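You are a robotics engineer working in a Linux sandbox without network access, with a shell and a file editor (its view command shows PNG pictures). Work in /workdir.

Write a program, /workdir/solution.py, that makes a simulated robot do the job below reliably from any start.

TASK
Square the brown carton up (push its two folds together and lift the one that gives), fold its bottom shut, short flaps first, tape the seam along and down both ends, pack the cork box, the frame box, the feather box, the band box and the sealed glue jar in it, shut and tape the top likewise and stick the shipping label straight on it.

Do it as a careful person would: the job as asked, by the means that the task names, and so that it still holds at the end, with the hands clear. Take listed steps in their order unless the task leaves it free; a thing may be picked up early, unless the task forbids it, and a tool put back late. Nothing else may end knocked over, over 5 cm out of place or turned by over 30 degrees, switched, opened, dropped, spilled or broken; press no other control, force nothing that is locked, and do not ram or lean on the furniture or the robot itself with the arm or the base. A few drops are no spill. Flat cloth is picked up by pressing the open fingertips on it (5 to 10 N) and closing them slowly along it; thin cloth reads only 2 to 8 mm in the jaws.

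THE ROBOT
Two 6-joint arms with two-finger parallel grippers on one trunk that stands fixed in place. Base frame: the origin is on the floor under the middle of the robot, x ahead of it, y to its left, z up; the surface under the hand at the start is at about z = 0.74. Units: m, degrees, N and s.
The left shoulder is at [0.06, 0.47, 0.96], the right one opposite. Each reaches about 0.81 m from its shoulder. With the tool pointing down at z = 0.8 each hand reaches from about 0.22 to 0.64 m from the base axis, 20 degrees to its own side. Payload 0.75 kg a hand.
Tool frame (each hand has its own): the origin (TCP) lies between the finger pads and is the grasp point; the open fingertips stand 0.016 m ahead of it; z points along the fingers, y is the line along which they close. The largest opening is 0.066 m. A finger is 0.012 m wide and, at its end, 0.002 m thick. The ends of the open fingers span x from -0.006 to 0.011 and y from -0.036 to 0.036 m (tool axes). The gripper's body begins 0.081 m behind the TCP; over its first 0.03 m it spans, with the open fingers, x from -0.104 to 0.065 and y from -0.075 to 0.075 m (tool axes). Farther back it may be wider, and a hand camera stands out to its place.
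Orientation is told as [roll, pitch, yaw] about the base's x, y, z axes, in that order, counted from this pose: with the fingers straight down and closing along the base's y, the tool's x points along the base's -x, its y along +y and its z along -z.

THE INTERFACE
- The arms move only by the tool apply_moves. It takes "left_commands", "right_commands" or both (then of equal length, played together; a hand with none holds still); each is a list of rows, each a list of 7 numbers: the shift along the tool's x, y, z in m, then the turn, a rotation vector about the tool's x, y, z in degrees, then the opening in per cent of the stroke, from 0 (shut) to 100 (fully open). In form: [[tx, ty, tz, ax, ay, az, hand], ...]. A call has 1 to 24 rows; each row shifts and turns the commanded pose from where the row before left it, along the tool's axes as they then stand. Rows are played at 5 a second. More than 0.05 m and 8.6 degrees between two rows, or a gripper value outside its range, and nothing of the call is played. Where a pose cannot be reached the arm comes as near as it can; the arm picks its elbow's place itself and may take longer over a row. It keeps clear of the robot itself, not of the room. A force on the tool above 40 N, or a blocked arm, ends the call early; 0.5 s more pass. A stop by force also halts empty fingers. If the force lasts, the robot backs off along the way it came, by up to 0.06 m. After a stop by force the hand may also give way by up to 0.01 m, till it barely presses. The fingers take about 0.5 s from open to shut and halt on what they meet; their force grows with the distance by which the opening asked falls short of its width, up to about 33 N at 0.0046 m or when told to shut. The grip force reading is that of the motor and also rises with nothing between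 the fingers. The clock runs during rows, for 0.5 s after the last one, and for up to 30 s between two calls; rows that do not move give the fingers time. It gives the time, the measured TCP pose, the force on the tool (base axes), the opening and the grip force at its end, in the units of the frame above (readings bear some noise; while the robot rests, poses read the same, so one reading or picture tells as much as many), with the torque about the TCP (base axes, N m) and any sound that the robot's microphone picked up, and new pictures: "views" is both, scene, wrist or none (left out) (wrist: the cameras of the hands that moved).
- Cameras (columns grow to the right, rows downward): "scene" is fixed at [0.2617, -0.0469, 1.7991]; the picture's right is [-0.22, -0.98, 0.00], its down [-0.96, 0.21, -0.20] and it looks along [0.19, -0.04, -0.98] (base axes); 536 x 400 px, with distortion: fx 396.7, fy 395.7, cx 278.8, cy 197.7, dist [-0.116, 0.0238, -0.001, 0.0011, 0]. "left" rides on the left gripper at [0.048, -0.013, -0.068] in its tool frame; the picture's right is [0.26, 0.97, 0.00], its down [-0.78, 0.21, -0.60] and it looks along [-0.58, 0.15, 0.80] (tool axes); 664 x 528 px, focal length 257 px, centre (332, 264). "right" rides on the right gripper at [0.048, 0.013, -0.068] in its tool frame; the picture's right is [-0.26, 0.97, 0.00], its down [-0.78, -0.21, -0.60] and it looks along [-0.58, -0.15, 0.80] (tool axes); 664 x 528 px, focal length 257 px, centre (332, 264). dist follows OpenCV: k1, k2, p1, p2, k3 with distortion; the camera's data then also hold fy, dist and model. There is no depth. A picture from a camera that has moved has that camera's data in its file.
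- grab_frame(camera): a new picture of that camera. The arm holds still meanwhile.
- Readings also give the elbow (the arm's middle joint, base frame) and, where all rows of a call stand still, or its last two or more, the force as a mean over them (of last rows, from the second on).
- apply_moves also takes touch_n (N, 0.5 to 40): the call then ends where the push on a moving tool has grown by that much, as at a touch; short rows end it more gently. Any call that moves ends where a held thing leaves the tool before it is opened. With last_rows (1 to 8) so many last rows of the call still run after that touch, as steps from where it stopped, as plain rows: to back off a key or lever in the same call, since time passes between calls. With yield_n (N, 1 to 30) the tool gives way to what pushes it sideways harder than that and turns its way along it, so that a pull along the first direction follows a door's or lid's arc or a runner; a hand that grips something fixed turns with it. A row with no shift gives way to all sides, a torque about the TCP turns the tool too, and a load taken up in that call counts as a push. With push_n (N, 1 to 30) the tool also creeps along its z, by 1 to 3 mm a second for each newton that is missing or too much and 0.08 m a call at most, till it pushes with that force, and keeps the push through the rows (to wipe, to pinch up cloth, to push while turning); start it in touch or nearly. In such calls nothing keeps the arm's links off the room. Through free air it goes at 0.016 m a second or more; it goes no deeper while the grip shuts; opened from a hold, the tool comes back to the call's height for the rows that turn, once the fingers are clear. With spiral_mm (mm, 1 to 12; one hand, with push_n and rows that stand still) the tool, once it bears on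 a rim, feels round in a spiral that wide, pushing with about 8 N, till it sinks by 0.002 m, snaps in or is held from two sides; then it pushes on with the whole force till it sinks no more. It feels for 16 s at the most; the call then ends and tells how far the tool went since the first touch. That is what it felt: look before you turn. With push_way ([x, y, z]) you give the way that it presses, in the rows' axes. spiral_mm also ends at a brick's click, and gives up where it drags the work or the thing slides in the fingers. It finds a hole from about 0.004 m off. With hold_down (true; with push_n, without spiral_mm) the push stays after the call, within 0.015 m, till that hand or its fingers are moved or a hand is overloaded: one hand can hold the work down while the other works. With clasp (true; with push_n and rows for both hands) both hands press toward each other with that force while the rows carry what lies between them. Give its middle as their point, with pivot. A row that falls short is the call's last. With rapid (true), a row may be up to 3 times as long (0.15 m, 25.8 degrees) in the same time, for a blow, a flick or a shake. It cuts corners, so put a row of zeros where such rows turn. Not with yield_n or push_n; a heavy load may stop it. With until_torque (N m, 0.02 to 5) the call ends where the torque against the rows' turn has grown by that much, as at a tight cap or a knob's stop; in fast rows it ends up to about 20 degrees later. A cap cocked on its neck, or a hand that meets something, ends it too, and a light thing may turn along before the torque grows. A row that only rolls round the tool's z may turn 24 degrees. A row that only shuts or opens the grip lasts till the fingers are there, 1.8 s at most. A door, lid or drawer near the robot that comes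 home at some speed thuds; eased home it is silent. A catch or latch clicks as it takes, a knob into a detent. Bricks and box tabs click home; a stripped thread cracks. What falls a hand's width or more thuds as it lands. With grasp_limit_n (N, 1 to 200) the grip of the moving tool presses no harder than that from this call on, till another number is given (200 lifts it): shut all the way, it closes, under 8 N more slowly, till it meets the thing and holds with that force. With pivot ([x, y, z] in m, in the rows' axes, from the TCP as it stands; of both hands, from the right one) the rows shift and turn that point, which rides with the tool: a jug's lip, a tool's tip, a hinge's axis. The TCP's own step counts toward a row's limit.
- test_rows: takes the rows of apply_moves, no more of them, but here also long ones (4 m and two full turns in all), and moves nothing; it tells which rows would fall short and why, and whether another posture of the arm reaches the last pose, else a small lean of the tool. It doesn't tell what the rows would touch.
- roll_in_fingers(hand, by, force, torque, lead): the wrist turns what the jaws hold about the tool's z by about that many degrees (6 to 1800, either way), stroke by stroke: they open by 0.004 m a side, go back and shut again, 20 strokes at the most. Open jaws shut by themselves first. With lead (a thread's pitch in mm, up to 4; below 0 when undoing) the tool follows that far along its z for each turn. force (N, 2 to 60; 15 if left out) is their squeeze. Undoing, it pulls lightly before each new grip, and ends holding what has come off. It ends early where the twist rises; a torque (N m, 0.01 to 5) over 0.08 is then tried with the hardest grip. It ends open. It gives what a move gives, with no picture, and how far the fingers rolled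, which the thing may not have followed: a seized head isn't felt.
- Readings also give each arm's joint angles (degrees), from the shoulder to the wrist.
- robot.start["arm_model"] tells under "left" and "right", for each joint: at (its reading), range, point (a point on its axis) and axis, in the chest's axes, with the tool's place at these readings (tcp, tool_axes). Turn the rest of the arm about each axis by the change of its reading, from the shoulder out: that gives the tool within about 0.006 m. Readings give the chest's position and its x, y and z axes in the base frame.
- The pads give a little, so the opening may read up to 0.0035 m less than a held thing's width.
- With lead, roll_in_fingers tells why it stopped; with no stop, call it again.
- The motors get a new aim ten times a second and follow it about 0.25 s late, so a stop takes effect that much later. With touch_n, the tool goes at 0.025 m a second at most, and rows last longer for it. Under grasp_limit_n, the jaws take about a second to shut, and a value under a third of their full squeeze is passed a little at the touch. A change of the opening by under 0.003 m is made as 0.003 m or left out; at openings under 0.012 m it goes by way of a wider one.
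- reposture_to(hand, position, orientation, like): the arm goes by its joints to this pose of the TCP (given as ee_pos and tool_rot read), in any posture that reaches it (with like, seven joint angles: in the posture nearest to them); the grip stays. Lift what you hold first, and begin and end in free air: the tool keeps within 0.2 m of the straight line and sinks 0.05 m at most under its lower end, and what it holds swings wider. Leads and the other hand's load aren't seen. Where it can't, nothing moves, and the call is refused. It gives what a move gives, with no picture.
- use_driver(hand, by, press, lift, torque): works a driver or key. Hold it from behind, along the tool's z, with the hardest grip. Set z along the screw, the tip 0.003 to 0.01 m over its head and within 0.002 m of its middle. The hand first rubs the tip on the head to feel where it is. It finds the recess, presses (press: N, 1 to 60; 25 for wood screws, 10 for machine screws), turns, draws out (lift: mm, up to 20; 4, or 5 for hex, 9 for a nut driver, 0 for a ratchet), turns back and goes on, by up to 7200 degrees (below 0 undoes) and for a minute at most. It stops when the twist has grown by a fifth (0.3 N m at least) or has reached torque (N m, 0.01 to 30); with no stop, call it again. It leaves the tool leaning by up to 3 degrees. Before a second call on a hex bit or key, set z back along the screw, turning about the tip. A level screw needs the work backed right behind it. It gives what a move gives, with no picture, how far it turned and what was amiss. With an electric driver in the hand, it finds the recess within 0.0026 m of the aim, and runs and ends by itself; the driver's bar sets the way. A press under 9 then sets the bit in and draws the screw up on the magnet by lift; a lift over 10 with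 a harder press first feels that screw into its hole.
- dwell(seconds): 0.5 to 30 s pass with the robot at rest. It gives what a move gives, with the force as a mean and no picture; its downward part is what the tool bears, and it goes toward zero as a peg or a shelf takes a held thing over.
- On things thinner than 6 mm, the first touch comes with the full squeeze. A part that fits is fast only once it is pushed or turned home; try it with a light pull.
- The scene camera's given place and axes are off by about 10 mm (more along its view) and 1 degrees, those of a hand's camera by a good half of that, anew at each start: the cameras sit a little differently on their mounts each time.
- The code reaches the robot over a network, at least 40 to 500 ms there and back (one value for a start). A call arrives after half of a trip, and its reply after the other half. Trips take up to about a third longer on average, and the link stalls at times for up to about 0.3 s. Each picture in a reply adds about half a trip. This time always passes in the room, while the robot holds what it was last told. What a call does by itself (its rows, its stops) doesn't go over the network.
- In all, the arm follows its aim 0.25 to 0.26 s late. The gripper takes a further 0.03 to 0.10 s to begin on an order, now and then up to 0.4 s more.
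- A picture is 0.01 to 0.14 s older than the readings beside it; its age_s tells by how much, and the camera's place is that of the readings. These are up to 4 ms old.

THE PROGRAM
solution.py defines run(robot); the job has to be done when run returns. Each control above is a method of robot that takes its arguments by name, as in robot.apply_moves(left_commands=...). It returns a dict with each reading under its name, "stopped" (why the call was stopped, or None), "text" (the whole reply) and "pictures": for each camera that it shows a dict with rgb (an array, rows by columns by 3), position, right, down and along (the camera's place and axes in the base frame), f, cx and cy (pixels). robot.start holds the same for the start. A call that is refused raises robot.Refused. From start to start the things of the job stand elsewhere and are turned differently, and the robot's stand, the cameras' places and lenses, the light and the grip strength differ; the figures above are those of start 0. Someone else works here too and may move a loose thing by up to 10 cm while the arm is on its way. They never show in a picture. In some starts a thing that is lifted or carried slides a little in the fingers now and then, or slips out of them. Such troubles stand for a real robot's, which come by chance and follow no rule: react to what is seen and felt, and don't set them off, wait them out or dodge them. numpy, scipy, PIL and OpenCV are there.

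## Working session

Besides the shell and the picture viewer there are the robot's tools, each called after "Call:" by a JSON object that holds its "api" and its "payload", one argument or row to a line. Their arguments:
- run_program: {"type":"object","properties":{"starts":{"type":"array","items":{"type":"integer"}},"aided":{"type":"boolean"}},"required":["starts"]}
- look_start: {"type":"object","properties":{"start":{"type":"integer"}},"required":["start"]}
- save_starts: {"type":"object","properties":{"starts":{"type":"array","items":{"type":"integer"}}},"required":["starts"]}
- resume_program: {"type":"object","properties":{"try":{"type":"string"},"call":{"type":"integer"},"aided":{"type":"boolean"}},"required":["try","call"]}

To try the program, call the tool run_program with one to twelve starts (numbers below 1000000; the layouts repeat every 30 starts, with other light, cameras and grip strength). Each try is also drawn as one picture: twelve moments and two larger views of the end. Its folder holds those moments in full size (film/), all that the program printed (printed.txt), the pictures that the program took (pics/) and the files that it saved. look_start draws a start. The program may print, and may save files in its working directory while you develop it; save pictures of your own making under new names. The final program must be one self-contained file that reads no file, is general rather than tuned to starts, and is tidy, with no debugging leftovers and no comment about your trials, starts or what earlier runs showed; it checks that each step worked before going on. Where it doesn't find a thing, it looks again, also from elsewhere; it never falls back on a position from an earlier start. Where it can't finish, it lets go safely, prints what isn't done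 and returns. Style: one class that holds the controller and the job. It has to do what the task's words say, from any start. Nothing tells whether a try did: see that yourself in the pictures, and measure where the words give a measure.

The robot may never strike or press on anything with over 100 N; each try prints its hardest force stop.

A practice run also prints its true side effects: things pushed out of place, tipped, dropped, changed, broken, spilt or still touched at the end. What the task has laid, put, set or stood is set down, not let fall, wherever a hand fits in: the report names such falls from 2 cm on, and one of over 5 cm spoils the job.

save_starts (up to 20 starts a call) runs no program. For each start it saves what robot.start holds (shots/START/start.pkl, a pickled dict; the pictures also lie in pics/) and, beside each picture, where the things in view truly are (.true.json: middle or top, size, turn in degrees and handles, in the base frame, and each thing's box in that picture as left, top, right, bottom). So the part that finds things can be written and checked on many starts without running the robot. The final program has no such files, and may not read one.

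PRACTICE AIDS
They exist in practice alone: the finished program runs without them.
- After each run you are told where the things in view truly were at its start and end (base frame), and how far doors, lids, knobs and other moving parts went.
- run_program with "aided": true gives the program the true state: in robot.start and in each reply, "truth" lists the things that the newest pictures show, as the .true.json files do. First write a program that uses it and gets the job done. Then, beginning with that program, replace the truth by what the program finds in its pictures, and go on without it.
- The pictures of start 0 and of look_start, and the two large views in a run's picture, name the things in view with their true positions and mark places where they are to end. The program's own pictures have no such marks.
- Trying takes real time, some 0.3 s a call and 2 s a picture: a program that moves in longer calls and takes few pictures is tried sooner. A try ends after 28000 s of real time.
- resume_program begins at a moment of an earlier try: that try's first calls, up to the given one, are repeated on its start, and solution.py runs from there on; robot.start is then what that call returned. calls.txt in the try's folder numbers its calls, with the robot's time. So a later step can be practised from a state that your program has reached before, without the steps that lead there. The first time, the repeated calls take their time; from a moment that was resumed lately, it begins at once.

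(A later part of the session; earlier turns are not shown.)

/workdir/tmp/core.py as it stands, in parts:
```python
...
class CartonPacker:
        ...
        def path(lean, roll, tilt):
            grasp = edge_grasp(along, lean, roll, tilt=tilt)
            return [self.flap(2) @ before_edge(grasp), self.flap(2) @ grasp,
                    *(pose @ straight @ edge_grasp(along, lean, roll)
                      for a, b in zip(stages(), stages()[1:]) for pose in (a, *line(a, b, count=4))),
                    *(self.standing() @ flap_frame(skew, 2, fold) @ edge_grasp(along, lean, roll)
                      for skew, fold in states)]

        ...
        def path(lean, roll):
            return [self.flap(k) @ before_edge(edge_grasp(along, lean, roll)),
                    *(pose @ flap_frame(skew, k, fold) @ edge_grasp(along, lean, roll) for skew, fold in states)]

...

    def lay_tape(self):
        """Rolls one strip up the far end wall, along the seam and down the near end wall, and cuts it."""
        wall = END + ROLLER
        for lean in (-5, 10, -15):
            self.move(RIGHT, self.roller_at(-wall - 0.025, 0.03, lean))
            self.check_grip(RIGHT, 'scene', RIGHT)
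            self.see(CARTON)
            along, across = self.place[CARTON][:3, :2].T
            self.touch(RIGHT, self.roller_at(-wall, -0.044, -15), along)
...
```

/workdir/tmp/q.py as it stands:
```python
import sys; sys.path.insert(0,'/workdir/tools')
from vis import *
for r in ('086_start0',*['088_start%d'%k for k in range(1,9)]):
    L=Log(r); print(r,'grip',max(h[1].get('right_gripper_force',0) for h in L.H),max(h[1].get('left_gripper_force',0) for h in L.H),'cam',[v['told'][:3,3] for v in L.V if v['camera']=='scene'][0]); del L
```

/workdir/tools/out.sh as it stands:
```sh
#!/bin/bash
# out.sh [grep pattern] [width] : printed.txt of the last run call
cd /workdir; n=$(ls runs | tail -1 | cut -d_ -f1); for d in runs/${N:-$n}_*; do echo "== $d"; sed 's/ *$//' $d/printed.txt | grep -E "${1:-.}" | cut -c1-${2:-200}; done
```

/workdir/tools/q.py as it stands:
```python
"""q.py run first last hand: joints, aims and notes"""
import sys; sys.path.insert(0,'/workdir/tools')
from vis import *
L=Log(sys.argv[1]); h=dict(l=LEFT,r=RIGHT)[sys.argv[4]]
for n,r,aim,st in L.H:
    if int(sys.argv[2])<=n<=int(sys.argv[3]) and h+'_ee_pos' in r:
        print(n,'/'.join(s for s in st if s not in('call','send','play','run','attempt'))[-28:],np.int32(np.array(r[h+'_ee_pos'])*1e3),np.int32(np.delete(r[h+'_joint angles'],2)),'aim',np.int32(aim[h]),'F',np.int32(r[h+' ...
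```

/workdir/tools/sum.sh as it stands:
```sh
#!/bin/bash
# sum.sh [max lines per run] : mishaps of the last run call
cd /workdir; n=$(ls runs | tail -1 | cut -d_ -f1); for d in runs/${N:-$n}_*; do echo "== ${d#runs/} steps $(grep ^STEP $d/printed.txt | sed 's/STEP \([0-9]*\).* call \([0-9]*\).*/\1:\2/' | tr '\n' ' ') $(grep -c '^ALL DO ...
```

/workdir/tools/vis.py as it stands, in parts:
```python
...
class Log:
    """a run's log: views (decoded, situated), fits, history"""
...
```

Call:
{"api": "run_program", "payload": {
  "starts": [1,2,3,4,5,6,7,8],
  "aided": true
}}

```text
start 1: the program ran to its end; ended at 519 s after 251 calls; force stops 4, the hardest at 40 N; side effects: none; picture: runs/091_start1/film.png
truly, at the start (base frame, m): brown carton middle [0.366, -0.122, 0.742], turned -66.0 degrees; cork box middle [0.325, 0.057, 0.753], turned 11.0 degrees; brown carton inside top [0.326, -0.14, 0.819], turned -66.0 degrees; frame box middle [0.497, -0.009, 0.76], turned -84.0 degrees; feather box middle [0.337, 0.171, 0.755], turned -24.0 degrees; band box middle [0.548, 0.165, 0.754], turned 45.0 degrees; sealed glue jar middle [0.578, 0.259, 0.759], turned 69.0 degrees; shipping label middle [0.594, -0.06, 0.815], turned -71.0 degrees; brown carton back wall middle [0.427, -0.259, 0.751], turned to 178.0 degrees (shut 90.0, open 0.0); brown carton left wall middle [0.354, -0.094, 0.748], turned to 2.0 degrees (shut 90.0, open 0.0); brown carton back bottom flap middle [0.346, -0.295, 0.751], turned to 0.0 degrees (shut 90.0, open 0.0); brown carton front bottom flap middle [0.285, -0.158, 0.742], turned to -0.0 degrees (shut 90.0, open 0.0); brown carton left bottom flap middle [0.277, -0.129, 0.748], turned to 0.0 degrees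 (shut 90.0, open 0.0); brown carton back top flap middle [0.508, -0.223, 0.751], turned to 0.0 degrees (shut 90.0, open 0.0); brown carton front top flap middle [0.448, -0.086, 0.742], turned to -0.0 degrees (shut 90.0, open 0.0); brown carton left top flap middle [0.432, -0.06, 0.748], turned to 0.0 degrees (shut 90.0, open 0.0)
truly, at the end (base frame, m): cork box middle [0.426, 0.123, 0.753], turned 60.0 degrees; brown carton inside top [0.378, -0.097, 0.818], turned -118.0 degrees; frame box middle [0.407, 0.241, 0.76], turned 0.0 degrees; feather box middle [0.337, 0.171, 0.755], turned -24.0 degrees; band box middle [0.548, 0.165, 0.754], turned 45.0 degrees; sealed glue jar middle [0.578, 0.259, 0.759], turned 69.0 degrees; shipping label middle [0.595, -0.06, 0.815], turned -71.0 degrees; glued skirt middle [0.355, -0.758, 0.781], turned 90.0 degrees; glued skirt middle [0.445, -0.758, 0.781], turned 90.0 degrees; red tape gun middle [0.474, -0.49, 0.769], turned 23.0 degrees; glued skirt middle [0.4, -0.842, 0.781], turned 90.0 degrees; glued skirt middle [0.535, -0.758, 0.781], turned 90.0 degrees; glued skirt middle [0.49, -0.842, 0.781], turned 90.0 degrees; brown carton right top flap middle [0.409, -0.316, 0.744], turned to -0.0 degrees (shut 90.0, open 0.0); blank cork middle [0.335, -0.934, 0.757], turned -90.0 degrees; brown carton right wall middle [0.334, -0.277, 0.744], turned to 2.0 degrees (shut 90.0, open 0.0)
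truly, parts that move: brown carton back wall turns from 90 (shut) to 0 (open) degrees: 178 at the start, 178 to 178 on the way, 178 at the end; brown carton left wall turns from 90 (shut) to 0 (open) degrees: 2 at the start, 2 to 2 on the way, 2 at the end; brown carton back bottom flap turns from 90 (shut) to 0 (open) degrees: 0 at the start, 0 to 0 on the way, 0 at the end; brown carton front bottom flap turns from 90 (shut) to 0 (open) degrees: -0 at the start, -0 to -0 on the way, 0 at the end; brown carton left bottom flap turns from 90 (shut) to 0 (open) degrees: 0 at the start, 0 to 0 on the way, 0 at the end; brown carton back top flap turns from 90 (shut) to 0 (open) degrees: 0 at the start, 0 to 0 on the way, 0 at the end; brown carton front top flap turns from 90 (shut) to 0 (open) degrees: -0 at the start, -0 to -0 on the way, 0 at the end; brown carton left top flap turns from 90 (shut) to 0 (open) degrees: 0 at the start, 0 to 0 on the way, 0 at the end

start 2: the program ran to its end; ended at 2298 s after 866 calls; force stops 1, the hardest at 45 N; side effects: none; picture: runs/091_start2/film.png
truly, at the start (base frame, m): brown carton middle [0.426, -0.225, 0.742], turned -80.0 degrees; cork box middle [0.315, -0.019, 0.753], turned 105.0 degrees; brown carton inside top [0.382, -0.233, 0.819], turned -80.0 degrees; frame box middle [0.448, 0.025, 0.76], turned -137.0 degrees; feather box middle [0.309, 0.166, 0.755], turned 13.0 degrees; band box middle [0.439, 0.146, 0.754], turned 162.0 degrees; sealed glue jar middle [0.653, 0.133, 0.759], turned 17.0 degrees; shipping label middle [0.591, -0.012, 0.815], turned -72.0 degrees; brown carton left bottom flap middle [0.337, -0.211, 0.748], turned to 0.0 degrees (shut 90.0, open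 0.0); brown carton front bottom flap middle [0.338, -0.241, 0.742], turned to -0.0 degrees (shut 90.0, open 0.0); brown carton left wall middle [0.42, -0.196, 0.748], turned to 2.0 degrees (shut 90.0, open 0.0); brown carton back bottom flap middle [0.366, -0.389, 0.751], turned to 0.0 degrees (shut 90.0, open 0.0); label feeder middle [0.616, -0.004, 0.777], turned -72.0 degrees; brown carton back wall middle [0.453, -0.373, 0.751], turned to 178.0 degrees (shut 90.0, open 0.0); brown carton left top flap middle [0.504, -0.18, 0.748], turned to 0.0 degrees (shut 90.0, open 0.0); brown carton front top flap middle [0.513, -0.209, 0.742], turned to -0.0 degrees (shut 90.0, open 0.0)
truly, at the end (base frame, m): brown carton middle [0.431, -0.068, 0.792], turned -41.0 degrees; shipping label middle [0.405, -0.104, 0.845], turned -132.0 degrees; glued skirt middle [0.355, -0.808, 0.781], turned 90.0 degrees; glued skirt middle [0.445, -0.808, 0.781], turned 90.0 degrees; red tape gun middle [0.532, -0.547, 0.769], turned 13.0 degrees; glued skirt middle [0.4, -0.892, 0.781], turned 90.0 degrees; glued skirt middle [0.535, -0.808, 0.781], turned 90.0 degrees; glued skirt middle [0.49, -0.892, 0.781], turned 90.0 degrees
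truly, parts that move: brown carton left bottom flap turns from 90 (shut) to 0 (open) degrees: 0 at the start, 0 to 152.7 on the way, 89.7 at the end; brown carton front bottom flap turns from 90 (shut) to 0 (open) degrees: -0 at the start, -28.3 to 90.4 on the way, 90.1 at the end; brown carton left wall turns from 90 (shut) to 0 (open) degrees: 2 at the start, 2 to 135 on the way, 87.9 at the end; brown carton back bottom flap turns from 90 (shut) to 0 (open) degrees: 0 at the start, -25.7 to 90.4 on the way, 90 at the end; brown carton back wall turns from 90 (shut) to 0 (open) degrees: 178 at the start, 45 to 178 on the way, 92.1 at the end; brown carton left top flap turns from 90 (shut) to 0 (open) degrees: 0 at the start, 0 to 148.5 on the way, 92.8 at the end; brown carton front top flap turns from 90 (shut) to 0 (open) degrees: -0 at the start, -56.1 to 90.5 on the way, 90.4 at the end; brown carton back top flap turns from 90 (shut) to 0 (open) degrees: 0 at the start, -53.3 to 90.4 on the way, 90.2 at the end

start 3: the program ran to its end; ended at 1968 s after 865 calls; force stops 0; side effects: none; picture: runs/091_start3/film.png
truly, at the start (base frame, m): cork box middle [0.4, 0.059, 0.753], turned -168.0 degrees; brown carton inside top [0.419, -0.211, 0.818], turned -75.0 degrees; frame box middle [0.593, 0.196, 0.76], turned -116.0 degrees; feather box middle [0.351, 0.213, 0.755], turned -25.0 degrees; band box middle [0.468, 0.176, 0.754], turned 70.0 degrees; sealed glue jar middle [0.51, 0.015, 0.759], turned -130.0 degrees; shipping label middle [0.595, 0.045, 0.815], turned -85.0 degrees; brown carton left bottom flap middle [0.372, -0.192, 0.748], turned to 0.0 degrees (shut 90.0, open 0.0); brown carton front bottom flap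 middle [0.377, -0.222, 0.742], turned to 0.0 degrees (shut 90.0, open 0.0); brown carton left wall middle [0.454, -0.17, 0.748], turned to 2.0 degrees (shut 90.0, open 0.0); brown carton back bottom flap middle [0.417, -0.367, 0.751], turned to 0.0 degrees (shut 90.0, open 0.0); brown carton left top flap middle [0.536, -0.147, 0.748], turned to 0.0 degrees (shut 90.0, open 0.0); brown carton back wall middle [0.502, -0.343, 0.751], turned to 178.0 degrees (shut 90.0, open 0.0); brown carton front top flap middle [0.548, -0.175, 0.742], turned to 0.0 degrees (shut 90.0, open 0.0); brown carton back top flap middle [0.588, -0.32, 0.751], turned to 0.0 degrees (shut 90.0, open 0.0); leaflet middle [0.771, -0.275, 0.873], turned -91.0 degrees
truly, at the end (base frame, m): brown carton middle [0.431, -0.057, 0.792], turned -35.0 degrees; shipping label middle [0.409, -0.095, 0.845], turned -125.0 degrees; glued skirt middle [0.355, -0.758, 0.781], turned 90.0 degrees; glued skirt middle [0.445, -0.758, 0.781], turned 90.0 degrees; red tape gun middle [0.486, -0.571, 0.769], turned 0.0 degrees; glued skirt middle [0.4, -0.842, 0.781], turned 90.0 degrees; glued skirt middle [0.535, -0.758, 0.781], turned 90.0 degrees; glued skirt middle [0.49, -0.842, 0.781], turned 90.0 degrees; blank cork middle [0.335, -0.934, 0.757], turned -90.0 degrees
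truly, parts that move: brown carton left bottom flap turns from 90 (shut) to 0 (open) degrees: 0 at the start, 0 to 150.3 on the way, 89.7 at the end; brown carton front bottom flap turns from 90 (shut) to 0 (open) degrees: 0 at the start, -27.4 to 90.4 on the way, 90 at the end; brown carton left wall turns from 90 (shut) to 0 (open) degrees: 2 at the start, 2 to 135 on the way, 88.5 at the end; brown carton back bottom flap turns from 90 (shut) to 0 (open) degrees: 0 at the start, -25.1 to 90.4 on the way, 90 at the end; brown carton left top flap turns from 90 (shut) to 0 (open) degrees: 0 at the start, 0 to 155.6 on the way, 94.1 at the end; brown carton back wall turns from 90 (shut) to 0 (open) degrees: 178 at the start, 45 to 178 on the way, 91.5 at the end; brown carton front top flap turns from 90 (shut) to 0 (open) degrees: 0 at the start, -51.4 to 90.5 on the way, 90.5 at the end; brown carton back top flap turns from 90 (shut) to 0 (open) degrees: 0 at the start, -57.6 to 90.5 on the way, 90.3 at the end

start 4: the program ran to its end; ended at 2092 s after 842 calls; force stops 0; side effects: none; picture: runs/091_start4/film.png
truly, at the start (base frame, m): cork box middle [0.429, 0.009, 0.753], turned -23.0 degrees; brown carton inside top [0.463, -0.173, 0.819], turned -82.0 degrees; frame box middle [0.488, 0.123, 0.76], turned 100.0 degrees; feather box middle [0.372, 0.248, 0.755], turned -13.0 degrees; band box middle [0.343, 0.168, 0.754], turned 171.0 degrees; sealed glue jar middle [0.486, 0.215, 0.759], turned -90.0 degrees; shipping label middle [0.656, 0.084, 0.815], turned -69.0 degrees; brown carton front bottom flap middle [0.419, -0.179, 0.742], turned to -0.0 degrees (shut 90.0, open 0.0); brown carton left bottom flap middle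 [0.419, -0.149, 0.748], turned to 0.0 degrees (shut 90.0, open 0.0); brown carton back bottom flap middle [0.439, -0.328, 0.751], turned to 0.0 degrees (shut 90.0, open 0.0); brown carton left wall middle [0.503, -0.137, 0.748], turned to 2.0 degrees (shut 90.0, open 0.0); brown carton back wall middle [0.527, -0.316, 0.751], turned to 178.0 degrees (shut 90.0, open 0.0); brown carton left top flap middle [0.587, -0.126, 0.748], turned to 0.0 degrees (shut 90.0, open 0.0); brown carton front top flap middle [0.595, -0.155, 0.742], turned to -0.0 degrees (shut 90.0, open 0.0); brown carton back top flap middle [0.615, -0.304, 0.751], turned to 0.0 degrees (shut 90.0, open 0.0); red tape gun middle [0.593, -0.501, 0.769], turned -9.0 degrees
truly, at the end (base frame, m): brown carton middle [0.441, -0.069, 0.792], turned -39.0 degrees; shipping label middle [0.414, -0.106, 0.845], turned -130.0 degrees; glued skirt middle [0.405, -0.758, 0.781], turned 90.0 degrees; glued skirt middle [0.495, -0.758, 0.781], turned 90.0 degrees; glued skirt middle [0.45, -0.842, 0.781], turned 90.0 degrees; glued skirt middle [0.585, -0.758, 0.781], turned 90.0 degrees; glued skirt middle [0.54, -0.842, 0.781], turned 90.0 degrees; red tape gun middle [0.598, -0.504, 0.769], turned -14.0 degrees; blank cork middle [0.385, -0.934, 0.757], turned -90.0 degrees
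truly, parts that move: brown carton front bottom flap turns from 90 (shut) to 0 (open) degrees: -0 at the start, -27.7 to 90.4 on the way, 90 at the end; brown carton left bottom flap turns from 90 (shut) to 0 (open) degrees: 0 at the start, -0.5 to 150.9 on the way, 89.7 at the end; brown carton back bottom flap turns from 90 (shut) to 0 (open) degrees: 0 at the start, -26.8 to 90.4 on the way, 90 at the end; brown carton left wall turns from 90 (shut) to 0 (open) degrees: 2 at the start, 2 to 135 on the way, 88.4 at the end; brown carton back wall turns from 90 (shut) to 0 (open) degrees: 178 at the start, 45 to 178 on the way, 91.6 at the end; brown carton left top flap turns from 90 (shut) to 0 (open) degrees: 0 at the start, 0 to 160.8 on the way, 96.9 at the end; brown carton front top flap turns from 90 (shut) to 0 (open) degrees: -0 at the start, -56.8 to 90.6 on the way, 90.6 at the end; brown carton back top flap turns from 90 (shut) to 0 (open) degrees: 0 at the start, -51.7 to 90.7 on the way, 90.4 at the end

start 5: the program ran to its end; ended at 2210 s after 846 calls; force stops 1, the hardest at 40 N; side effects: none; picture: runs/091_start5/film.png
truly, at the start (base frame, m): brown carton middle [0.445, -0.16, 0.742], turned -56.0 degrees; cork box middle [0.38, 0.075, 0.753], turned -28.0 degrees; brown carton inside top [0.408, -0.184, 0.819], turned -56.0 degrees; frame box middle [0.529, 0.122, 0.76], turned -176.0 degrees; feather box middle [0.35, 0.284, 0.755], turned -42.0 degrees; band box middle [0.549, 0.318, 0.754], turned -173.0 degrees; sealed glue jar middle [0.449, 0.304, 0.759], turned -24.0 degrees; shipping label middle [0.649, 0.205, 0.815], turned -103.0 degrees; brown carton left bottom flap middle [0.358, -0.182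, 0.748], turned to 0.0 degrees (shut 90.0, open 0.0); brown carton left wall middle [0.428, -0.135, 0.748], turned to 2.0 degrees (shut 90.0, open 0.0); brown carton front bottom flap middle [0.371, -0.209, 0.742], turned to -0.0 degrees (shut 90.0, open 0.0); brown carton left top flap middle [0.499, -0.087, 0.748], turned to 0.0 degrees (shut 90.0, open 0.0); brown carton front top flap middle [0.519, -0.11, 0.742], turned to -0.0 degrees (shut 90.0, open 0.0); brown carton back bottom flap middle [0.455, -0.333, 0.751], turned to 0.0 degrees (shut 90.0, open 0.0); brown carton back wall middle [0.529, -0.284, 0.751], turned to 178.0 degrees (shut 90.0, open 0.0)
truly, at the end (base frame, m): brown carton middle [0.44, -0.07, 0.792], turned -40.0 degrees; shipping label middle [0.416, -0.105, 0.845], turned -130.0 degrees; glued skirt middle [0.405, -0.708, 0.781], turned 90.0 degrees; glued skirt middle [0.495, -0.708, 0.781], turned 90.0 degrees; red tape gun middle [0.487, -0.541, 0.769], turned 13.0 degrees; glued skirt middle [0.45, -0.792, 0.781], turned 90.0 degrees; glued skirt middle [0.585, -0.708, 0.781], turned 90.0 degrees; glued skirt middle [0.54, -0.792, 0.781], turned 90.0 degrees; blank cork middle [0.385, -0.884, 0.757], turned -90.0 degrees
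truly, parts that move: brown carton left bottom flap turns from 90 (shut) to 0 (open) degrees: 0 at the start, 0 to 150.7 on the way, 89.7 at the end; brown carton left wall turns from 90 (shut) to 0 (open) degrees: 2 at the start, 2 to 135 on the way, 87.8 at the end; brown carton front bottom flap turns from 90 (shut) to 0 (open) degrees: -0 at the start, -28.2 to 90.4 on the way, 90 at the end; brown carton left top flap turns from 90 (shut) to 0 (open) degrees: 0 at the start, 0 to 156 on the way, 94 at the end; brown carton front top flap turns from 90 (shut) to 0 (open) degrees: -0 at the start, -54.4 to 90.5 on the way, 90.4 at the end; brown carton back bottom flap turns from 90 (shut) to 0 (open) degrees: 0 at the start, -24.9 to 90.4 on the way, 90 at the end; brown carton back wall turns from 90 (shut) to 0 (open) degrees: 178 at the start, 45 to 178 on the way, 92.2 at the end; brown carton back top flap turns from 90 (shut) to 0 (open) degrees: 0 at the start, -55.7 to 90.4 on the way, 90.2 at the end

start 6: the program ran to its end; ended at 527 s after 225 calls; force stops 0; side effects: none; picture: runs/091_start6/film.png
truly, at the start (base frame, m): brown carton middle [0.368, -0.256, 0.742], turned -77.0 degrees; cork box middle [0.33, 0.038, 0.753], turned -29.0 degrees; brown carton inside top [0.325, -0.265, 0.818], turned -77.0 degrees; frame box middle [0.451, -0.062, 0.76], turned 87.0 degrees; feather box middle [0.331, 0.146, 0.755], turned 101.0 degrees; band box middle [0.599, -0.087, 0.754], turned -171.0 degrees; sealed glue jar middle [0.35, -0.09, 0.759], turned -115.0 degrees; shipping label middle [0.473, 0.094, 0.815], turned -67.0 degrees; label feeder middle [0.497, 0.104, 0.777], turned -67.0 degrees; brown carton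 back wall middle [0.401, -0.402, 0.751], turned to 178.0 degrees (shut 90.0, open 0.0); brown carton back top flap middle [0.487, -0.383, 0.751], turned to 0.0 degrees (shut 90.0, open 0.0); brown carton back bottom flap middle [0.314, -0.421, 0.751], turned to 0.0 degrees (shut 90.0, open 0.0); brown carton left wall middle [0.362, -0.226, 0.748], turned to 2.0 degrees (shut 90.0, open 0.0); brown carton front top flap middle [0.455, -0.236, 0.742], turned to 0.0 degrees (shut 90.0, open 0.0); brown carton left top flap middle [0.444, -0.208, 0.748], turned to 0.0 degrees (shut 90.0, open 0.0); brown carton front bottom flap middle [0.281, -0.275, 0.742], turned to 0.0 degrees (shut 90.0, open 0.0)
truly, at the end (base frame, m): cork box middle [0.379, -0.581, 0.753], turned -1.0 degrees; brown carton inside top [0.399, -0.184, 0.818], turned -114.0 degrees; frame box middle [0.541, -0.525, 0.76], turned -151.0 degrees; feather box middle [0.331, 0.146, 0.755], turned 101.0 degrees; band box middle [0.279, -0.563, 0.754], turned -121.0 degrees; sealed glue jar middle [0.389, 0.175, 0.759], turned -31.0 degrees; shipping label middle [0.473, 0.094, 0.815], turned -67.0 degrees; red tape gun middle [0.462, -0.644, 0.769], turned -1.0 degrees; glued skirt middle [0.355, -0.858, 0.781], turned 90.0 degrees; brown carton right wall middle [0.365, -0.367, 0.744], turned to 2.0 degrees (shut 90.0, open 0.0); brown carton right top flap middle [0.443, -0.401, 0.744], turned to -0.0 degrees (shut 90.0, open 0.0); glued skirt middle [0.445, -0.858, 0.781], turned 90.0 degrees; brown carton right bottom flap middle [0.288, -0.331, 0.744], turned to -0.0 degrees (shut 90.0, open 0.0); brown carton back wall middle [0.378, -0.339, 0.751], turned to 178.0 degrees (shut 90.0, open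 0.0); brown carton back top flap middle [0.459, -0.375, 0.751], turned to 0.0 degrees (shut 90.0, open 0.0); brown carton back bottom flap middle [0.297, -0.302, 0.751], turned to 0.0 degrees (shut 90.0, open 0.0)
truly, parts that move: brown carton back wall turns from 90 (shut) to 0 (open) degrees: 178 at the start, 178 to 178 on the way, 178 at the end; brown carton back top flap turns from 90 (shut) to 0 (open) degrees: 0 at the start, 0 to 0 on the way, 0 at the end; brown carton back bottom flap turns from 90 (shut) to 0 (open) degrees: 0 at the start, 0 to 0 on the way, 0 at the end; brown carton left wall turns from 90 (shut) to 0 (open) degrees: 2 at the start, 2 to 2 on the way, 2 at the end; brown carton front top flap turns from 90 (shut) to 0 (open) degrees: 0 at the start, 0 to 0 on the way, 0 at the end; brown carton left top flap turns from 90 (shut) to 0 (open) degrees: 0 at the start, 0 to 0 on the way, 0 at the end; brown carton front bottom flap turns from 90 (shut) to 0 (open) degrees: 0 at the start, 0 to 0 on the way, 0 at the end; brown carton left bottom flap turns from 90 (shut) to 0 (open) degrees: 0 at the start, 0 to 0 on the way, 0 at the end

start 7: the program ran to its end; ended at 2361 s after 986 calls; force stops 0; side effects: none; picture: runs/091_start7/film.png
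truly, at the start (base frame, m): brown carton middle [0.49, -0.071, 0.742], turned -74.0 degrees; cork box middle [0.389, 0.16, 0.753], turned 11.0 degrees; brown carton inside top [0.447, -0.083, 0.818], turned -74.0 degrees; frame box middle [0.503, 0.174, 0.76], turned -95.0 degrees; feather box middle [0.387, 0.259, 0.755], turned -92.0 degrees; band box middle [0.463, 0.343, 0.754], turned -97.0 degrees; sealed glue jar middle [0.594, 0.348, 0.759], turned 126.0 degrees; shipping label middle [0.657, 0.172, 0.815], turned -98.0 degrees; brown carton left bottom flap middle [0.4, -0.065, 0.748], turned to 0.0 degrees (shut 90.0, open 0.0); brown carton front bottom flap middle [0.404, -0.095, 0.742], turned to 0.0 degrees (shut 90.0, open 0.0); brown carton left wall middle [0.482, -0.042, 0.748], turned to 2.0 degrees (shut 90.0, open 0.0); brown carton back bottom flap middle [0.445, -0.239, 0.751], turned to 0.0 degrees (shut 90.0, open 0.0); brown carton back wall middle [0.53, -0.215, 0.751], turned to 178.0 degrees (shut 90.0, open 0.0); brown carton left top flap middle [0.564, -0.019, 0.748], turned to 0.0 degrees (shut 90.0, open 0.0); brown carton front top flap middle [0.575, -0.047, 0.742], turned to 0.0 degrees (shut 90.0, open 0.0); brown carton back top flap middle [0.616, -0.191, 0.751], turned to 0.0 degrees (shut 90.0, open 0.0)
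truly, at the end (base frame, m): brown carton middle [0.441, -0.074, 0.792], turned -39.0 degrees; shipping label middle [0.657, 0.172, 0.815], turned -98.0 degrees; glued skirt middle [0.405, -0.658, 0.781], turned 90.0 degrees; glued skirt middle [0.495, -0.658, 0.781], turned 90.0 degrees; glued skirt middle [0.45, -0.742, 0.781], turned 90.0 degrees; glued skirt middle [0.54, -0.742, 0.781], turned 90.0 degrees; blank cork middle [0.385, -0.834, 0.757], turned -90.0 degrees; glued skirt middle [0.585, -0.658, 0.781], turned 90.0 degrees; blank cork middle [0.385, -0.882, 0.757], turned -90.0 degrees; red tape gun middle [0.505, -0.397, 0.769], turned 17.0 degrees
truly, parts that move: brown carton left bottom flap turns from 90 (shut) to 0 (open) degrees: 0 at the start, 0 to 148.6 on the way, 89.7 at the end; brown carton front bottom flap turns from 90 (shut) to 0 (open) degrees: 0 at the start, -30.5 to 90.3 on the way, 90 at the end; brown carton left wall turns from 90 (shut) to 0 (open) degrees: 2 at the start, 2 to 135 on the way, 87.7 at the end; brown carton back bottom flap turns from 90 (shut) to 0 (open) degrees: 0 at the start, -24.7 to 90.4 on the way, 90 at the end; brown carton back wall turns from 90 (shut) to 0 (open) degrees: 178 at the start, 45 to 178 on the way, 92.3 at the end; brown carton left top flap turns from 90 (shut) to 0 (open) degrees: 0 at the start, 0 to 161.6 on the way, 90 at the end; brown carton front top flap turns from 90 (shut) to 0 (open) degrees: 0 at the start, -57.3 to 90.4 on the way, 90.3 at the end; brown carton back top flap turns from 90 (shut) to 0 (open) degrees: 0 at the start, -51.7 to 90.4 on the way, 90.2 at the end

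start 8: the program ran to its end; ended at 2847 s after 1066 calls; force stops 0; side effects: none; picture: runs/091_start8/film.png
truly, at the start (base frame, m): brown carton middle [0.417, -0.24, 0.742], turned -67.0 degrees; cork box middle [0.369, -0.015, 0.753], turned 101.0 degrees; brown carton inside top [0.376, -0.257, 0.819], turned -67.0 degrees; frame box middle [0.411, 0.13, 0.76], turned 70.0 degrees; feather box middle [0.309, 0.122, 0.755], turned -169.0 degrees; band box middle [0.617, 0.25, 0.754], turned 72.0 degrees; sealed glue jar middle [0.46, 0.252, 0.759], turned 4.0 degrees; shipping label middle [0.527, 0.105, 0.815], turned -124.0 degrees; brown carton left wall middle [0.406, -0.212, 0.748], turned to 2.0 degrees (shut 90.0, open 0.0); brown carton left bottom flap middle [0.327, -0.245, 0.748], turned to 0.0 degrees (shut 90.0, open 0.0); label feeder middle [0.549, 0.091, 0.777], turned -124.0 degrees; brown carton front bottom flap middle [0.335, -0.274, 0.742], turned to -0.0 degrees (shut 90.0, open 0.0); brown carton left top flap middle [0.484, -0.179, 0.748], turned to 0.0 degrees (shut 90.0, open 0.0); brown carton front top flap middle [0.499, -0.206, 0.742], turned to -0.0 degrees (shut 90.0, open 0.0); brown carton back wall middle [0.475, -0.378, 0.751], turned to 178.0 degrees (shut 90.0, open 0.0); brown carton back bottom flap middle [0.393, -0.412, 0.751], turned to 0.0 degrees (shut 90.0, open 0.0)
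truly, at the end (base frame, m): brown carton middle [0.43, -0.068, 0.792], turned -40.0 degrees; shipping label middle [0.527, 0.105, 0.815], turned -124.0 degrees; glued skirt middle [0.355, -0.758, 0.781], turned 90.0 degrees; glued skirt middle [0.445, -0.758, 0.781], turned 90.0 degrees; red tape gun middle [0.505, -0.598, 0.769], turned -4.0 degrees; glued skirt middle [0.4, -0.842, 0.781], turned 90.0 degrees; glued skirt middle [0.535, -0.758, 0.781], turned 90.0 degrees; glued skirt middle [0.49, -0.842, 0.781], turned 90.0 degrees; blank cork middle [0.335, -0.934, 0.757], turned -90.0 degrees
truly, parts that move: brown carton left wall turns from 90 (shut) to 0 (open) degrees: 2 at the start, 2 to 135 on the way, 87.4 at the end; brown carton left bottom flap turns from 90 (shut) to 0 (open) degrees: 0 at the start, -0.6 to 149.8 on the way, 89.7 at the end; brown carton front bottom flap turns from 90 (shut) to 0 (open) degrees: -0 at the start, -24.8 to 90.3 on the way, 90 at the end; brown carton left top flap turns from 90 (shut) to 0 (open) degrees: 0 at the start, -0.2 to 160.5 on the way, 90 at the end; brown carton front top flap turns from 90 (shut) to 0 (open) degrees: -0 at the start, -54.8 to 90.4 on the way, 90.3 at the end; brown carton back wall turns from 90 (shut) to 0 (open) degrees: 178 at the start, 45 to 178 on the way, 92.6 at the end; brown carton back bottom flap turns from 90 (shut) to 0 (open) degrees: 0 at the start, -28.3 to 90.4 on the way, 90 at the end; brown carton back top flap turns from 90 (shut) to 0 (open) degrees: 0 at the start, -53.5 to 90.4 on the way, 90.2 at the end
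```

```bash
cd /workdir; tools/sum.sh 6 190
```

```text
== 091_start1 steps 0:0 1:58  FAILED
Mishap: a move ended early (stopped in row 3 (right hand): the force on the tool passed its limit at 40 N (the readings are from after the stop)).
  171 MISHAP open_carton:1356 slide_flat:1333 at 388,-190,750/-115 nz0 err -1,-1,-1/-1.0 sq 2(2)  r e0,0,0 F2,1,8
Mishap: a move ended early (stopped in row 3 (right hand): the force on the tool passed its limit at 40 N (the readings are from after the stop)).
  188 MISHAP open_carton:1356 slide_flat:1333 at 388,-190,750/-115 nz-0 err -1,-2,-2/-0.7 sq 2(0)  r e0,0,0 F4,2,3
Mishap: a move ended early (stopped in row 3 (right hand): the force on the tool passed its limit at 40 N (the readings are from after the stop)).
  217 MISHAP open_carton:1356 slide_flat:1333 at 385,-185,750/-118 nz0 err -1,-2,-1/-0.5 sq 2(-0)  r e0,0,0 F0,-1,7
== 091_start2 steps 0:0 1:58 2:159 3:192 4:234 5:315 6:403 7:447 8:491 9:557 10:605 11:649 12:697 13:776 14:813  DONE
Mishap: a move ended early (stopped in row 5 (right hand): the force on the tool passed its limit at 45 N (the readings are from after the stop) (hand on the other arm)).
  831 MISHAP rub_label:2047 press:664 at 385,-127,792/-42 nz90 err 1,1,-0/0.2 sq 88(92) fb90 lt91 ft90 bt90 rt91 l e0,0,0 F0,1,4 r e0,0,0 F1,-1,2
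== 091_start3 steps 0:0 1:58 2:164 3:198 4:241 5:322 6:387 7:434 8:478 9:523 10:546 11:591 12:642 13:802 14:837  DONE
Mishap: the tape does not run all the way.
  728 MISHAP seal:1817 inspect_tape:1804 at 385,-122,793/-36 nz90 err 1,-0,-1/0.4 sq 88(92) rt91 lt93 bt90 ft90 l e-1,-2,2 F0,0,2 r e-1,-2,-0 F-5,0,-0
== 091_start4 steps 0:0 1:58 2:124 3:158 4:200 5:360 6:425 7:469 8:513 9:558 10:605 11:649 12:699 13:777 14:814  DONE
Mishap: the tape does not run all the way.
  286 MISHAP seal:1817 inspect_tape:1804 at 402,-145,865/143 nz-90 err 1,0,1/-0.2 sq 88(89) lb91 rb91 bb90 fb90 l e-3,-3,2 F-1,7,-3 r e-0,-2,-1 F-1,0,-3
== 091_start5 steps 0:0 1:58 2:117 3:151 4:191 5:271 6:336 7:380 8:423 9:467 10:512 11:556 12:605 13:765 14:799  DONE
Mishap: the tape does not run all the way.
  691 MISHAP seal:1817 inspect_tape:1804 at 396,-133,794/-40 nz90 err -4,0,-1/-0.3 sq 88(92) rt91 lt94 bt90 ft90 l e-2,3,-1 F-0,7,-0 r e-2,-2,-3 F-9,0,-1
Mishap: a move ended early (stopped in row 5 (left hand): the force on the tool passed its limit at 40 N (the readings are from after the stop) (hand on the other arm)).
  811 MISHAP rub_label:2045 move:827 travel:818 at 398,-134,794/-41 nz90 err -5,1,-1/0.1 sq 88(92) ft90 lt94 bt90 rt91 l e0,0,0 F0,0,0 r e0,0,0 F-8,-5,1
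== 091_start6 steps 0:0 1:58  FAILED
Mishap: a pose is out of reach.
  177 MISHAP open_carton:1358 lift_fold:1374 touch:1341 go:654 at 410,-267,745/-114 nz-0 err 4,-0,-0/0.4 sq 2(2)  l e0,0,0 F-0,4,5 r e0,0,0 F1,-2,5
Mishap: a pose is out of reach.
  192 MISHAP open_carton:1358 lift_fold:1374 touch:1341 go:654 at 410,-267,745/-114 nz0 err 3,1,-2/0.9 sq 2(3)  l e0,0,0 F-2,7,4 r e0,0,0 F0,-2,4
Mishap: a pose is out of reach.
  207 MISHAP open_carton:1358 lift_fold:1374 touch:1341 go:654 at 410,-267,745/-114 nz0 err 4,1,-3/0.9 sq 2(3)  l e0,0,0 F-1,2,3 r e0,0,0 F1,-0,5
== 091_start7 steps 0:0 1:58 2:103 3:150 4:192 5:273 6:338 7:422 8:465 9:509 10:556 11:600 12:650  FAILED
Mishap: the tape does not run all the way.
  737 MISHAP seal:1817 inspect_tape:1804 at 390,-133,796/-41 nznan err -0,-0,-2/-0.4 sq 88(92) rt90 lt90 bt90 ft90 l e1,-1,2 F0,3,0 r e-2,-1,-2 F-7,0,-0
Mishap: the tape does not run all the way.
  820 MISHAP seal:1817 inspect_tape:1804 at 391,-133,796/-41 nz90 err 0,0,-2/-0.0 sq 88(92) rt90 lt90 bt90 ft90 l e-2,-2,-11 F0,4,1 r e-0,-2,-8 F-7,1,-1
Mishap: the tape does not run all the way.
  900 MISHAP seal:1817 inspect_tape:1804 at 391,-135,796/-40 nznan err -0,0,-2/-0.2 sq 88(92) rt90 lt90 bt90 ft90 l e-0,-1,-9 F0,4,0 r e-0,-2,-6 F-6,0,-1
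== 091_start8 steps 0:0 1:58 2:197 3:230 4:273 5:365 6:452 7:497 8:541 9:586 10:633 11:678 12:729  FAILED
Mishap: the tape does not run all the way.
  816 MISHAP seal:1817 inspect_tape:1804 at 390,-128,794/-42 nz90 err 1,-0,-1/-0.1 sq 88(93) rt90 lt90 bt90 ft90 l e-1,-0,-2 F0,7,-0 r e-1,-0,-1 F-7,1,-2
Mishap: the tape does not run all the way.
  897 MISHAP seal:1817 inspect_tape:1804 at 390,-129,794/-42 nz90 err 1,-0,-1/0.1 sq 87(92) rt90 lt90 bt90 ft90 l e1,1,-17 F0,7,-1 r e-2,-0,-12 F-6,0,0
Mishap: the tape does not run all the way.
  980 MISHAP seal:1817 inspect_tape:1804 at 390,-129,794/-41 nz90 err 1,-0,-1/0.2 sq 87(92) rt90 lt90 bt90 ft90 l e-1,0,-10 F0,6,-0 r e-0,-1,-8 F-8,-0,-1
```

```bash
cd /workdir; python3 tools/q.py 091_start7 737 746 l | cut -c1-130; python3 tools/q.py 091_start7 737 750 r | cut -c1-130; sed 's/ *$//' runs/089_start3/printed.txt | head -20 | cut -c1-200; ls -t exp | head -3; tools/out.sh " tape \[" 60
```

```text
737 seal/inspect_tape/look/look [203  22 986] [ 83   4 109 -43  39  71] aim [ 82   4 109 -41  40  70] F [0 3 0]
738 /clear_hand/park/move/travel [ 333  581 1037] [-20 -13 109  -2  81 -22] aim [-28 -16 109   0  87 -28] F [6 1 1]
739 /clear_hand/park/move/travel [ 304  605 1042] [-30 -14 109   1  85 -30] aim [-28 -16 109   0  87 -28] F [3 1 0]
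740 _safely/clear_hand/reposture [ 305  603 1042] [-28 -14 109   0  85 -29] aim [-28 -16 109   0  87 -28] F [4 2 0]
741 /clear_hand/park/move/travel [ 305  603 1042] [-28 -14 109   0  85 -29] aim [-28 -14 109   0  86 -28] F [4 3 0]
742 _safely/clear_hand/reposture [ 305  603 1042] [-28 -14 109   0  85 -29] aim [-28 -14 109   0  86 -28] F [3 3 0]
745 seal/hold_top/move/travel [489 104 949] [ 47  24  84 -31  44  35] aim [ 69  35  76 -37  32  53] F [-5  7  0]
746 seal/hold_top/move/travel [339 -94 902] [ 69  37  76 -39  32  54] aim [ 69  35  76 -37  32  53] F [-3  9  0]
737 seal/inspect_tape/look/look [ 487 -337  979] [   0   19   88   42   80 -107] aim [   0   18   88   41   81 -104] F [-6  0  0]
738 /clear_hand/park/move/travel [ 487 -337  979] [   0   19   88   42   80 -107] aim [   0   18   88   41   81 -104] F [-7  0 -2]
739 /clear_hand/park/move/travel [ 487 -337  979] [   0   19   88   42   80 -107] aim [   0   18   88   41   81 -104] F [-7  0  0]
740 _safely/clear_hand/reposture [ 487 -337  979] [   0   19   88   42   80 -107] aim [   0   18   88   41   81 -104] F [-7  0 -1]
741 /clear_hand/park/move/travel [ 304 -604 1043] [-29 -14 109   1  85 -32] aim [-28 -16 109   0  87 -28] F [ 4 -1  0]
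742 _safely/clear_hand/reposture [ 305 -602 1043] [-29 -15 109   1  85 -31] aim [-28 -16 109   0  87 -28] F [ 1 -1  0]
745 seal/hold_top/move/travel [ 305 -602 1043] [-29 -15 109   1  85 -31] aim [-28 -16 109   0  87 -28] F [ 0 -1  0]
746 seal/hold_top/move/travel [ 305 -602 1043] [-29 -15 109   1  85 -31] aim [-28 -16 109   0  87 -28] F [ 1 -1  0]
747 seal/hold_top/go [ 305 -602 1043] [-29 -15 109   1  85 -31] aim [-28 -16 109   0  87 -28] F [ 1 -1  0]
748 seal/hold_top/press [ 305 -602 1043] [-29 -15 109   1  85 -31] aim [-28 -16 109   0  87 -28] F [ 1 -2  0]
749 al/take_gun/pick/move/travel [ 499 -423  907] [ -4   6 131 105  24  21] aim [  1  11 136 131  11  37] F [0 0 2]
750 al/take_gun/pick/move/travel [ 457 -436  824] [  1  12 136 135   9  31] aim [  1  11 136 131  11  37] F [ 0 -1  1]
  NOTE 316 stops so far: 1, the hardest at 46 N
  NOTE 317 stops so far: 1, the hardest at 46 N
  NOTE 318 stops so far: 1, the hardest at 46 N
  NOTE 319 stops so far: 1, the hardest at 46 N
  319 see carto sh0.90 x1 d0 at 386,-134,868/143 nz-90 err 1,-1,-0/0.1 sq 88(87) rb93 bb90 fb90 lb91
  319 g err 2,-1,-9/30 tilt100 l e1,-2,2 F0,-0,22 r e-3,1,0 F4,4,-5
  NOTE 320 stops so far: 1, the hardest at 46 N
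  NOTE 321 stops so far: 1, the hardest at 46 N
  NOTE 322 stops so far: 1, the hardest at 46 N
  322 see carto sh0.88 x1 d0 at 386,-134,868/143 nz-90 err 1,-1,-0/0.1 sq 88(87) rb93 bb90 fb90 lb91
  322 g err 2,-1,-10/31 tilt100 l e1,-2,2 F0,0,22 r e-0,0,-0 F6,3,-2
  NOTE 323 stops so far: 1, the hardest at 46 N
  NOTE 324 stops so far: 1, the hardest at 46 N
time_s: 759.7
left_ee_pos: [0.3321, -0.1006, 0.9327]
left_tool_rot: [2.5, 33.3, 144.1]
left_ft_force: [0.2, -0.9, 21.7]
left_moment: [-0.29, -0.1, -0.12]
left_grip_width: 0.066
left_gripper_force: 0.0
f1.py
g2.py
gun2.py
== runs/091_start1
== runs/091_start2
  315 tape [0.93 1.   0.93] [89. 90. 90. 89. 90.  1.  0.  2.
  776 tape [0.93 1.   0.93] [92. 89. 90. 88. 90. 92. 90. 90.
== runs/091_start3
  322 tape [0.93 1.   0.93] [89. 86. 90. 87. 90.  1.  0. -1.
  728 tape [0.93 1.   0.53] [92. 88. 90. 88. 90. 92. 90. 89.
  802 tape [0.93 1.   0.93] [92. 88. 90. 86. 90. 92. 90. 89.
== runs/091_start4
  286 tape [0.93 1.   0.4 ] [89. 88. 90. 89. 90.  1.  1.  0.
  360 tape [0.93 1.   0.93] [89. 88. 90. 88. 90.  1.  1.  0.
  777 tape [0.93 1.   0.93] [92. 88. 90. 89. 90. 90. 90. 90.
== runs/091_start5
  271 tape [0.93 1.   0.93] [88. 88. 90. 88. 90.  2. -0. -1.
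  691 tape [0.93 1.   0.47] [92. 88. 90. 88. 90. 91. 90. 90.
  765 tape [0.93 1.   0.93] [92. 88. 90. 88. 90. 91. 90. 90.
== runs/091_start6
== runs/091_start7
  273 tape [0.93 1.   0.93] [88. 82. 90. 87. 90.  2.  0. -2.
  737 tape [0.93 1.   0.53] [92. 88. 90. 88. 90. 91. 90. 90.
  820 tape [0.93 1.   0.47] [92. 88. 90. 88. 90. 91. 90. 90.
  900 tape [0.93 1.   0.53] [92. 88. 90. 88. 90. 91. 90. 90.
  981 tape [0.93 1.   0.53] [92. 88. 90. 88. 90. 91. 90. 90.
== runs/091_start8
  365 tape [0.93 1.   0.93] [87. 89. 90. 90. 90.  4.  2. -3.
  816 tape [0.93 1.   0.53] [93. 88. 90. 88. 90. 91. 90. 90.
  897 tape [0.93 1.   0.53] [92. 90. 90. 89. 90. 91. 90. 90.
  980 tape [0.93 1.   0.53] [92. 89. 90. 88. 90. 91. 90. 90.
  1061 tape [0.93 1.   0.53] [92. 88. 90. 89. 90. 91. 90. 90
```

```bash
cd /workdir; for r in 088 091; do grep -H " tape \[" runs/${r}_*/printed.txt | sed 's/runs.//;s/.printed.txt//;s/ tape .* l e/ l e/;s/ *$//' | cut -c1-80; done; python3 - <<'E' | cut -c1-330
import sys; sys.path.insert(0,'tools')
from vis import *
L=Log('091_start7')
for n,r,a,st in L.H:
    if n in (740,742): print([l for l in r['text'].split('\n') if not l.startswith(('left_','right_','chest'))])
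for s in (3,4,5,7,8):
    L=Log(f'091_start{s}'); out=[]
    for n,r,a,st in L.H:
        if 'lay_tape' in st:
            i=st.index('lay_tape'); h=' '.join(re.findall(r'heard:(.*)',r['text']))
            out.append(st[i+1][0]+'R'*h.count('rip')+'S'*h.count('snap'))
        elif out: print(s,n,' '.join(out[-16:])); out=[]
E
```

```text
088_start3:  371 l e-1,-2,3 F-1,6,-1 r e-2,-1,-2 F-10,0,-3
088_start4:  285 l e-1,-1,2 F-1,8,-1 r e0,-0,-2 F-1,1,-4
088_start5:  290 l e-1,-1,3 F-0,8,-1 r e0,-2,-3 F-9,-1,-2
088_start5:  370 l e0,-1,-10 F-1,8,-1 r e-1,-2,-11 F-10,-0,-2
088_start7:  272 l e-0,-1,2 F-1,7,-2 r e0,-3,-1 F-4,1,-1
088_start7:  352 l e1,-3,-10 F-0,5,-0 r e2,-1,-14 F-7,1,-3
088_start7:  451 l e-1,-1,-9 F-1,7,-2 r e1,-1,-14 F1,2,-4
088_start8:  317 l e-2,-1,1 F-0,7,-2 r e2,-1,-7 F-5,-0,-2
088_start8:  396 l e0,-1,-10 F-0,7,-1 r e1,-1,-13 F-5,0,-2
091_start2:  315 l e-0,-2,3 F1,0,1 r e-2,-3,-4 F1,-0,-4
091_start2:  776 l e-7,-0,-3 F-0,2,2 r e-5,-1,-1 F1,0,-4
091_start3:  322 l e-2,-2,2 F0,7,-2 r e1,-1,-3 F-10,0,-4
091_start3:  728 l e-1,-2,2 F0,0,2 r e-1,-2,-0 F-5,0,-0
091_start3:  802 l e-1,-1,-10 F0,2,2 r e-3,-2,-9 F-6,-1,-1
091_start4:  286 l e-3,-3,2 F-1,7,-3 r e-0,-2,-1 F-1,0,-3
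091_start4:  360 l e3,-4,-13 F-1,6,-0 r e0,2,-11 F1,-1,-4
091_start4:  777 l e1,0,-1 F0,6,0 r e-0,1,-5 F-0,1,-3
091_start5:  271 l e-2,-0,3 F-0,6,-1 r e-0,-2,-1 F-10,-0,-3
091_start5:  691 l e-2,3,-1 F-0,7,-0 r e-2,-2,-3 F-9,0,-1
091_start5:  765 l e2,-1,-13 F-1,6,0 r e1,0,-8 F-9,-0,-2
091_start7:  273 l e-1,-1,2 F0,7,-2 r e1,-2,-2 F-10,1,-4
091_start7:  737 l e1,-1,2 F0,3,0 r e-2,-1,-2 F-7,0,-0
091_start7:  820 l e-2,-2,-11 F0,4,1 r e-0,-2,-8 F-7,1,-1
091_start7:  900 l e-0,-1,-9 F0,4,0 r e-0,-2,-6 F-6,0,-1
091_start7:  981 l e-1,-2,-9 F-0,7,-1 r e-1,1,-4 F-7,0,-1
091_start8:  365 l e-1,-2,-0 F0,8,-1 r e0,-2,-4 F-8,-0,-4
091_start8:  816 l e-1,-0,-2 F0,7,-0 r e-1,-0,-1 F-7,1,-2
091_start8:  897 l e1,1,-17 F0,7,-1 r e-2,-0,-12 F-6,0,0
091_start8:  980 l e-1,0,-10 F0,6,-0 r e-0,-1,-8 F-8,-0,-1
091_start8:  1061 l e-2,-1,-11 F-0,7,0 r e-1,-0,-8 F-8,1,-2
['time_s: 1776.4']
['time_s: 1781.5']
3 304 h h h h g p p g t g pR gRR g gS g g
3 710 p g t g pR g g g g g g g g g gR g
3 784 g gRRRR h h h gR p p g t g pR gRR gRS g g
4 270 p g t g pR g g g g g g g g g g g
4 342 gRRRR h h h gR p p g t g pR gRR g gS g g
4 760 g gRRR h h h gRR p p g t g pR gRR gRS g g
5 253 h h h h gR p p g t g pR g gR gS g g
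5 673 p g t g pR g g g g g g g g gR gR g
5 746 g gRRRR h h h gR p p g t g pR gRR gRS g g
7 255 h h h h gR p p g t g pR gR g gS g g
7 719 p g t g pR g g g g g g g g gR g g
7 802 p g t g pR g g g g g g g g g g g
7 883 p g t g pR g g g g g g g g gR gR g
7 963 p g t g pR g g g g g g g g gR gR g
8 347 h h h h gR p p g t g pR gR g gS g g
8 798 p g t g pR g g g g g g g g gR g g
8 879 p g t g pR g g g g g g g g gR gR g
8 962 p g t g pR g g g g g g g g gR gR g
8 1043 p g t g pR g g g g g g g g g g g
```

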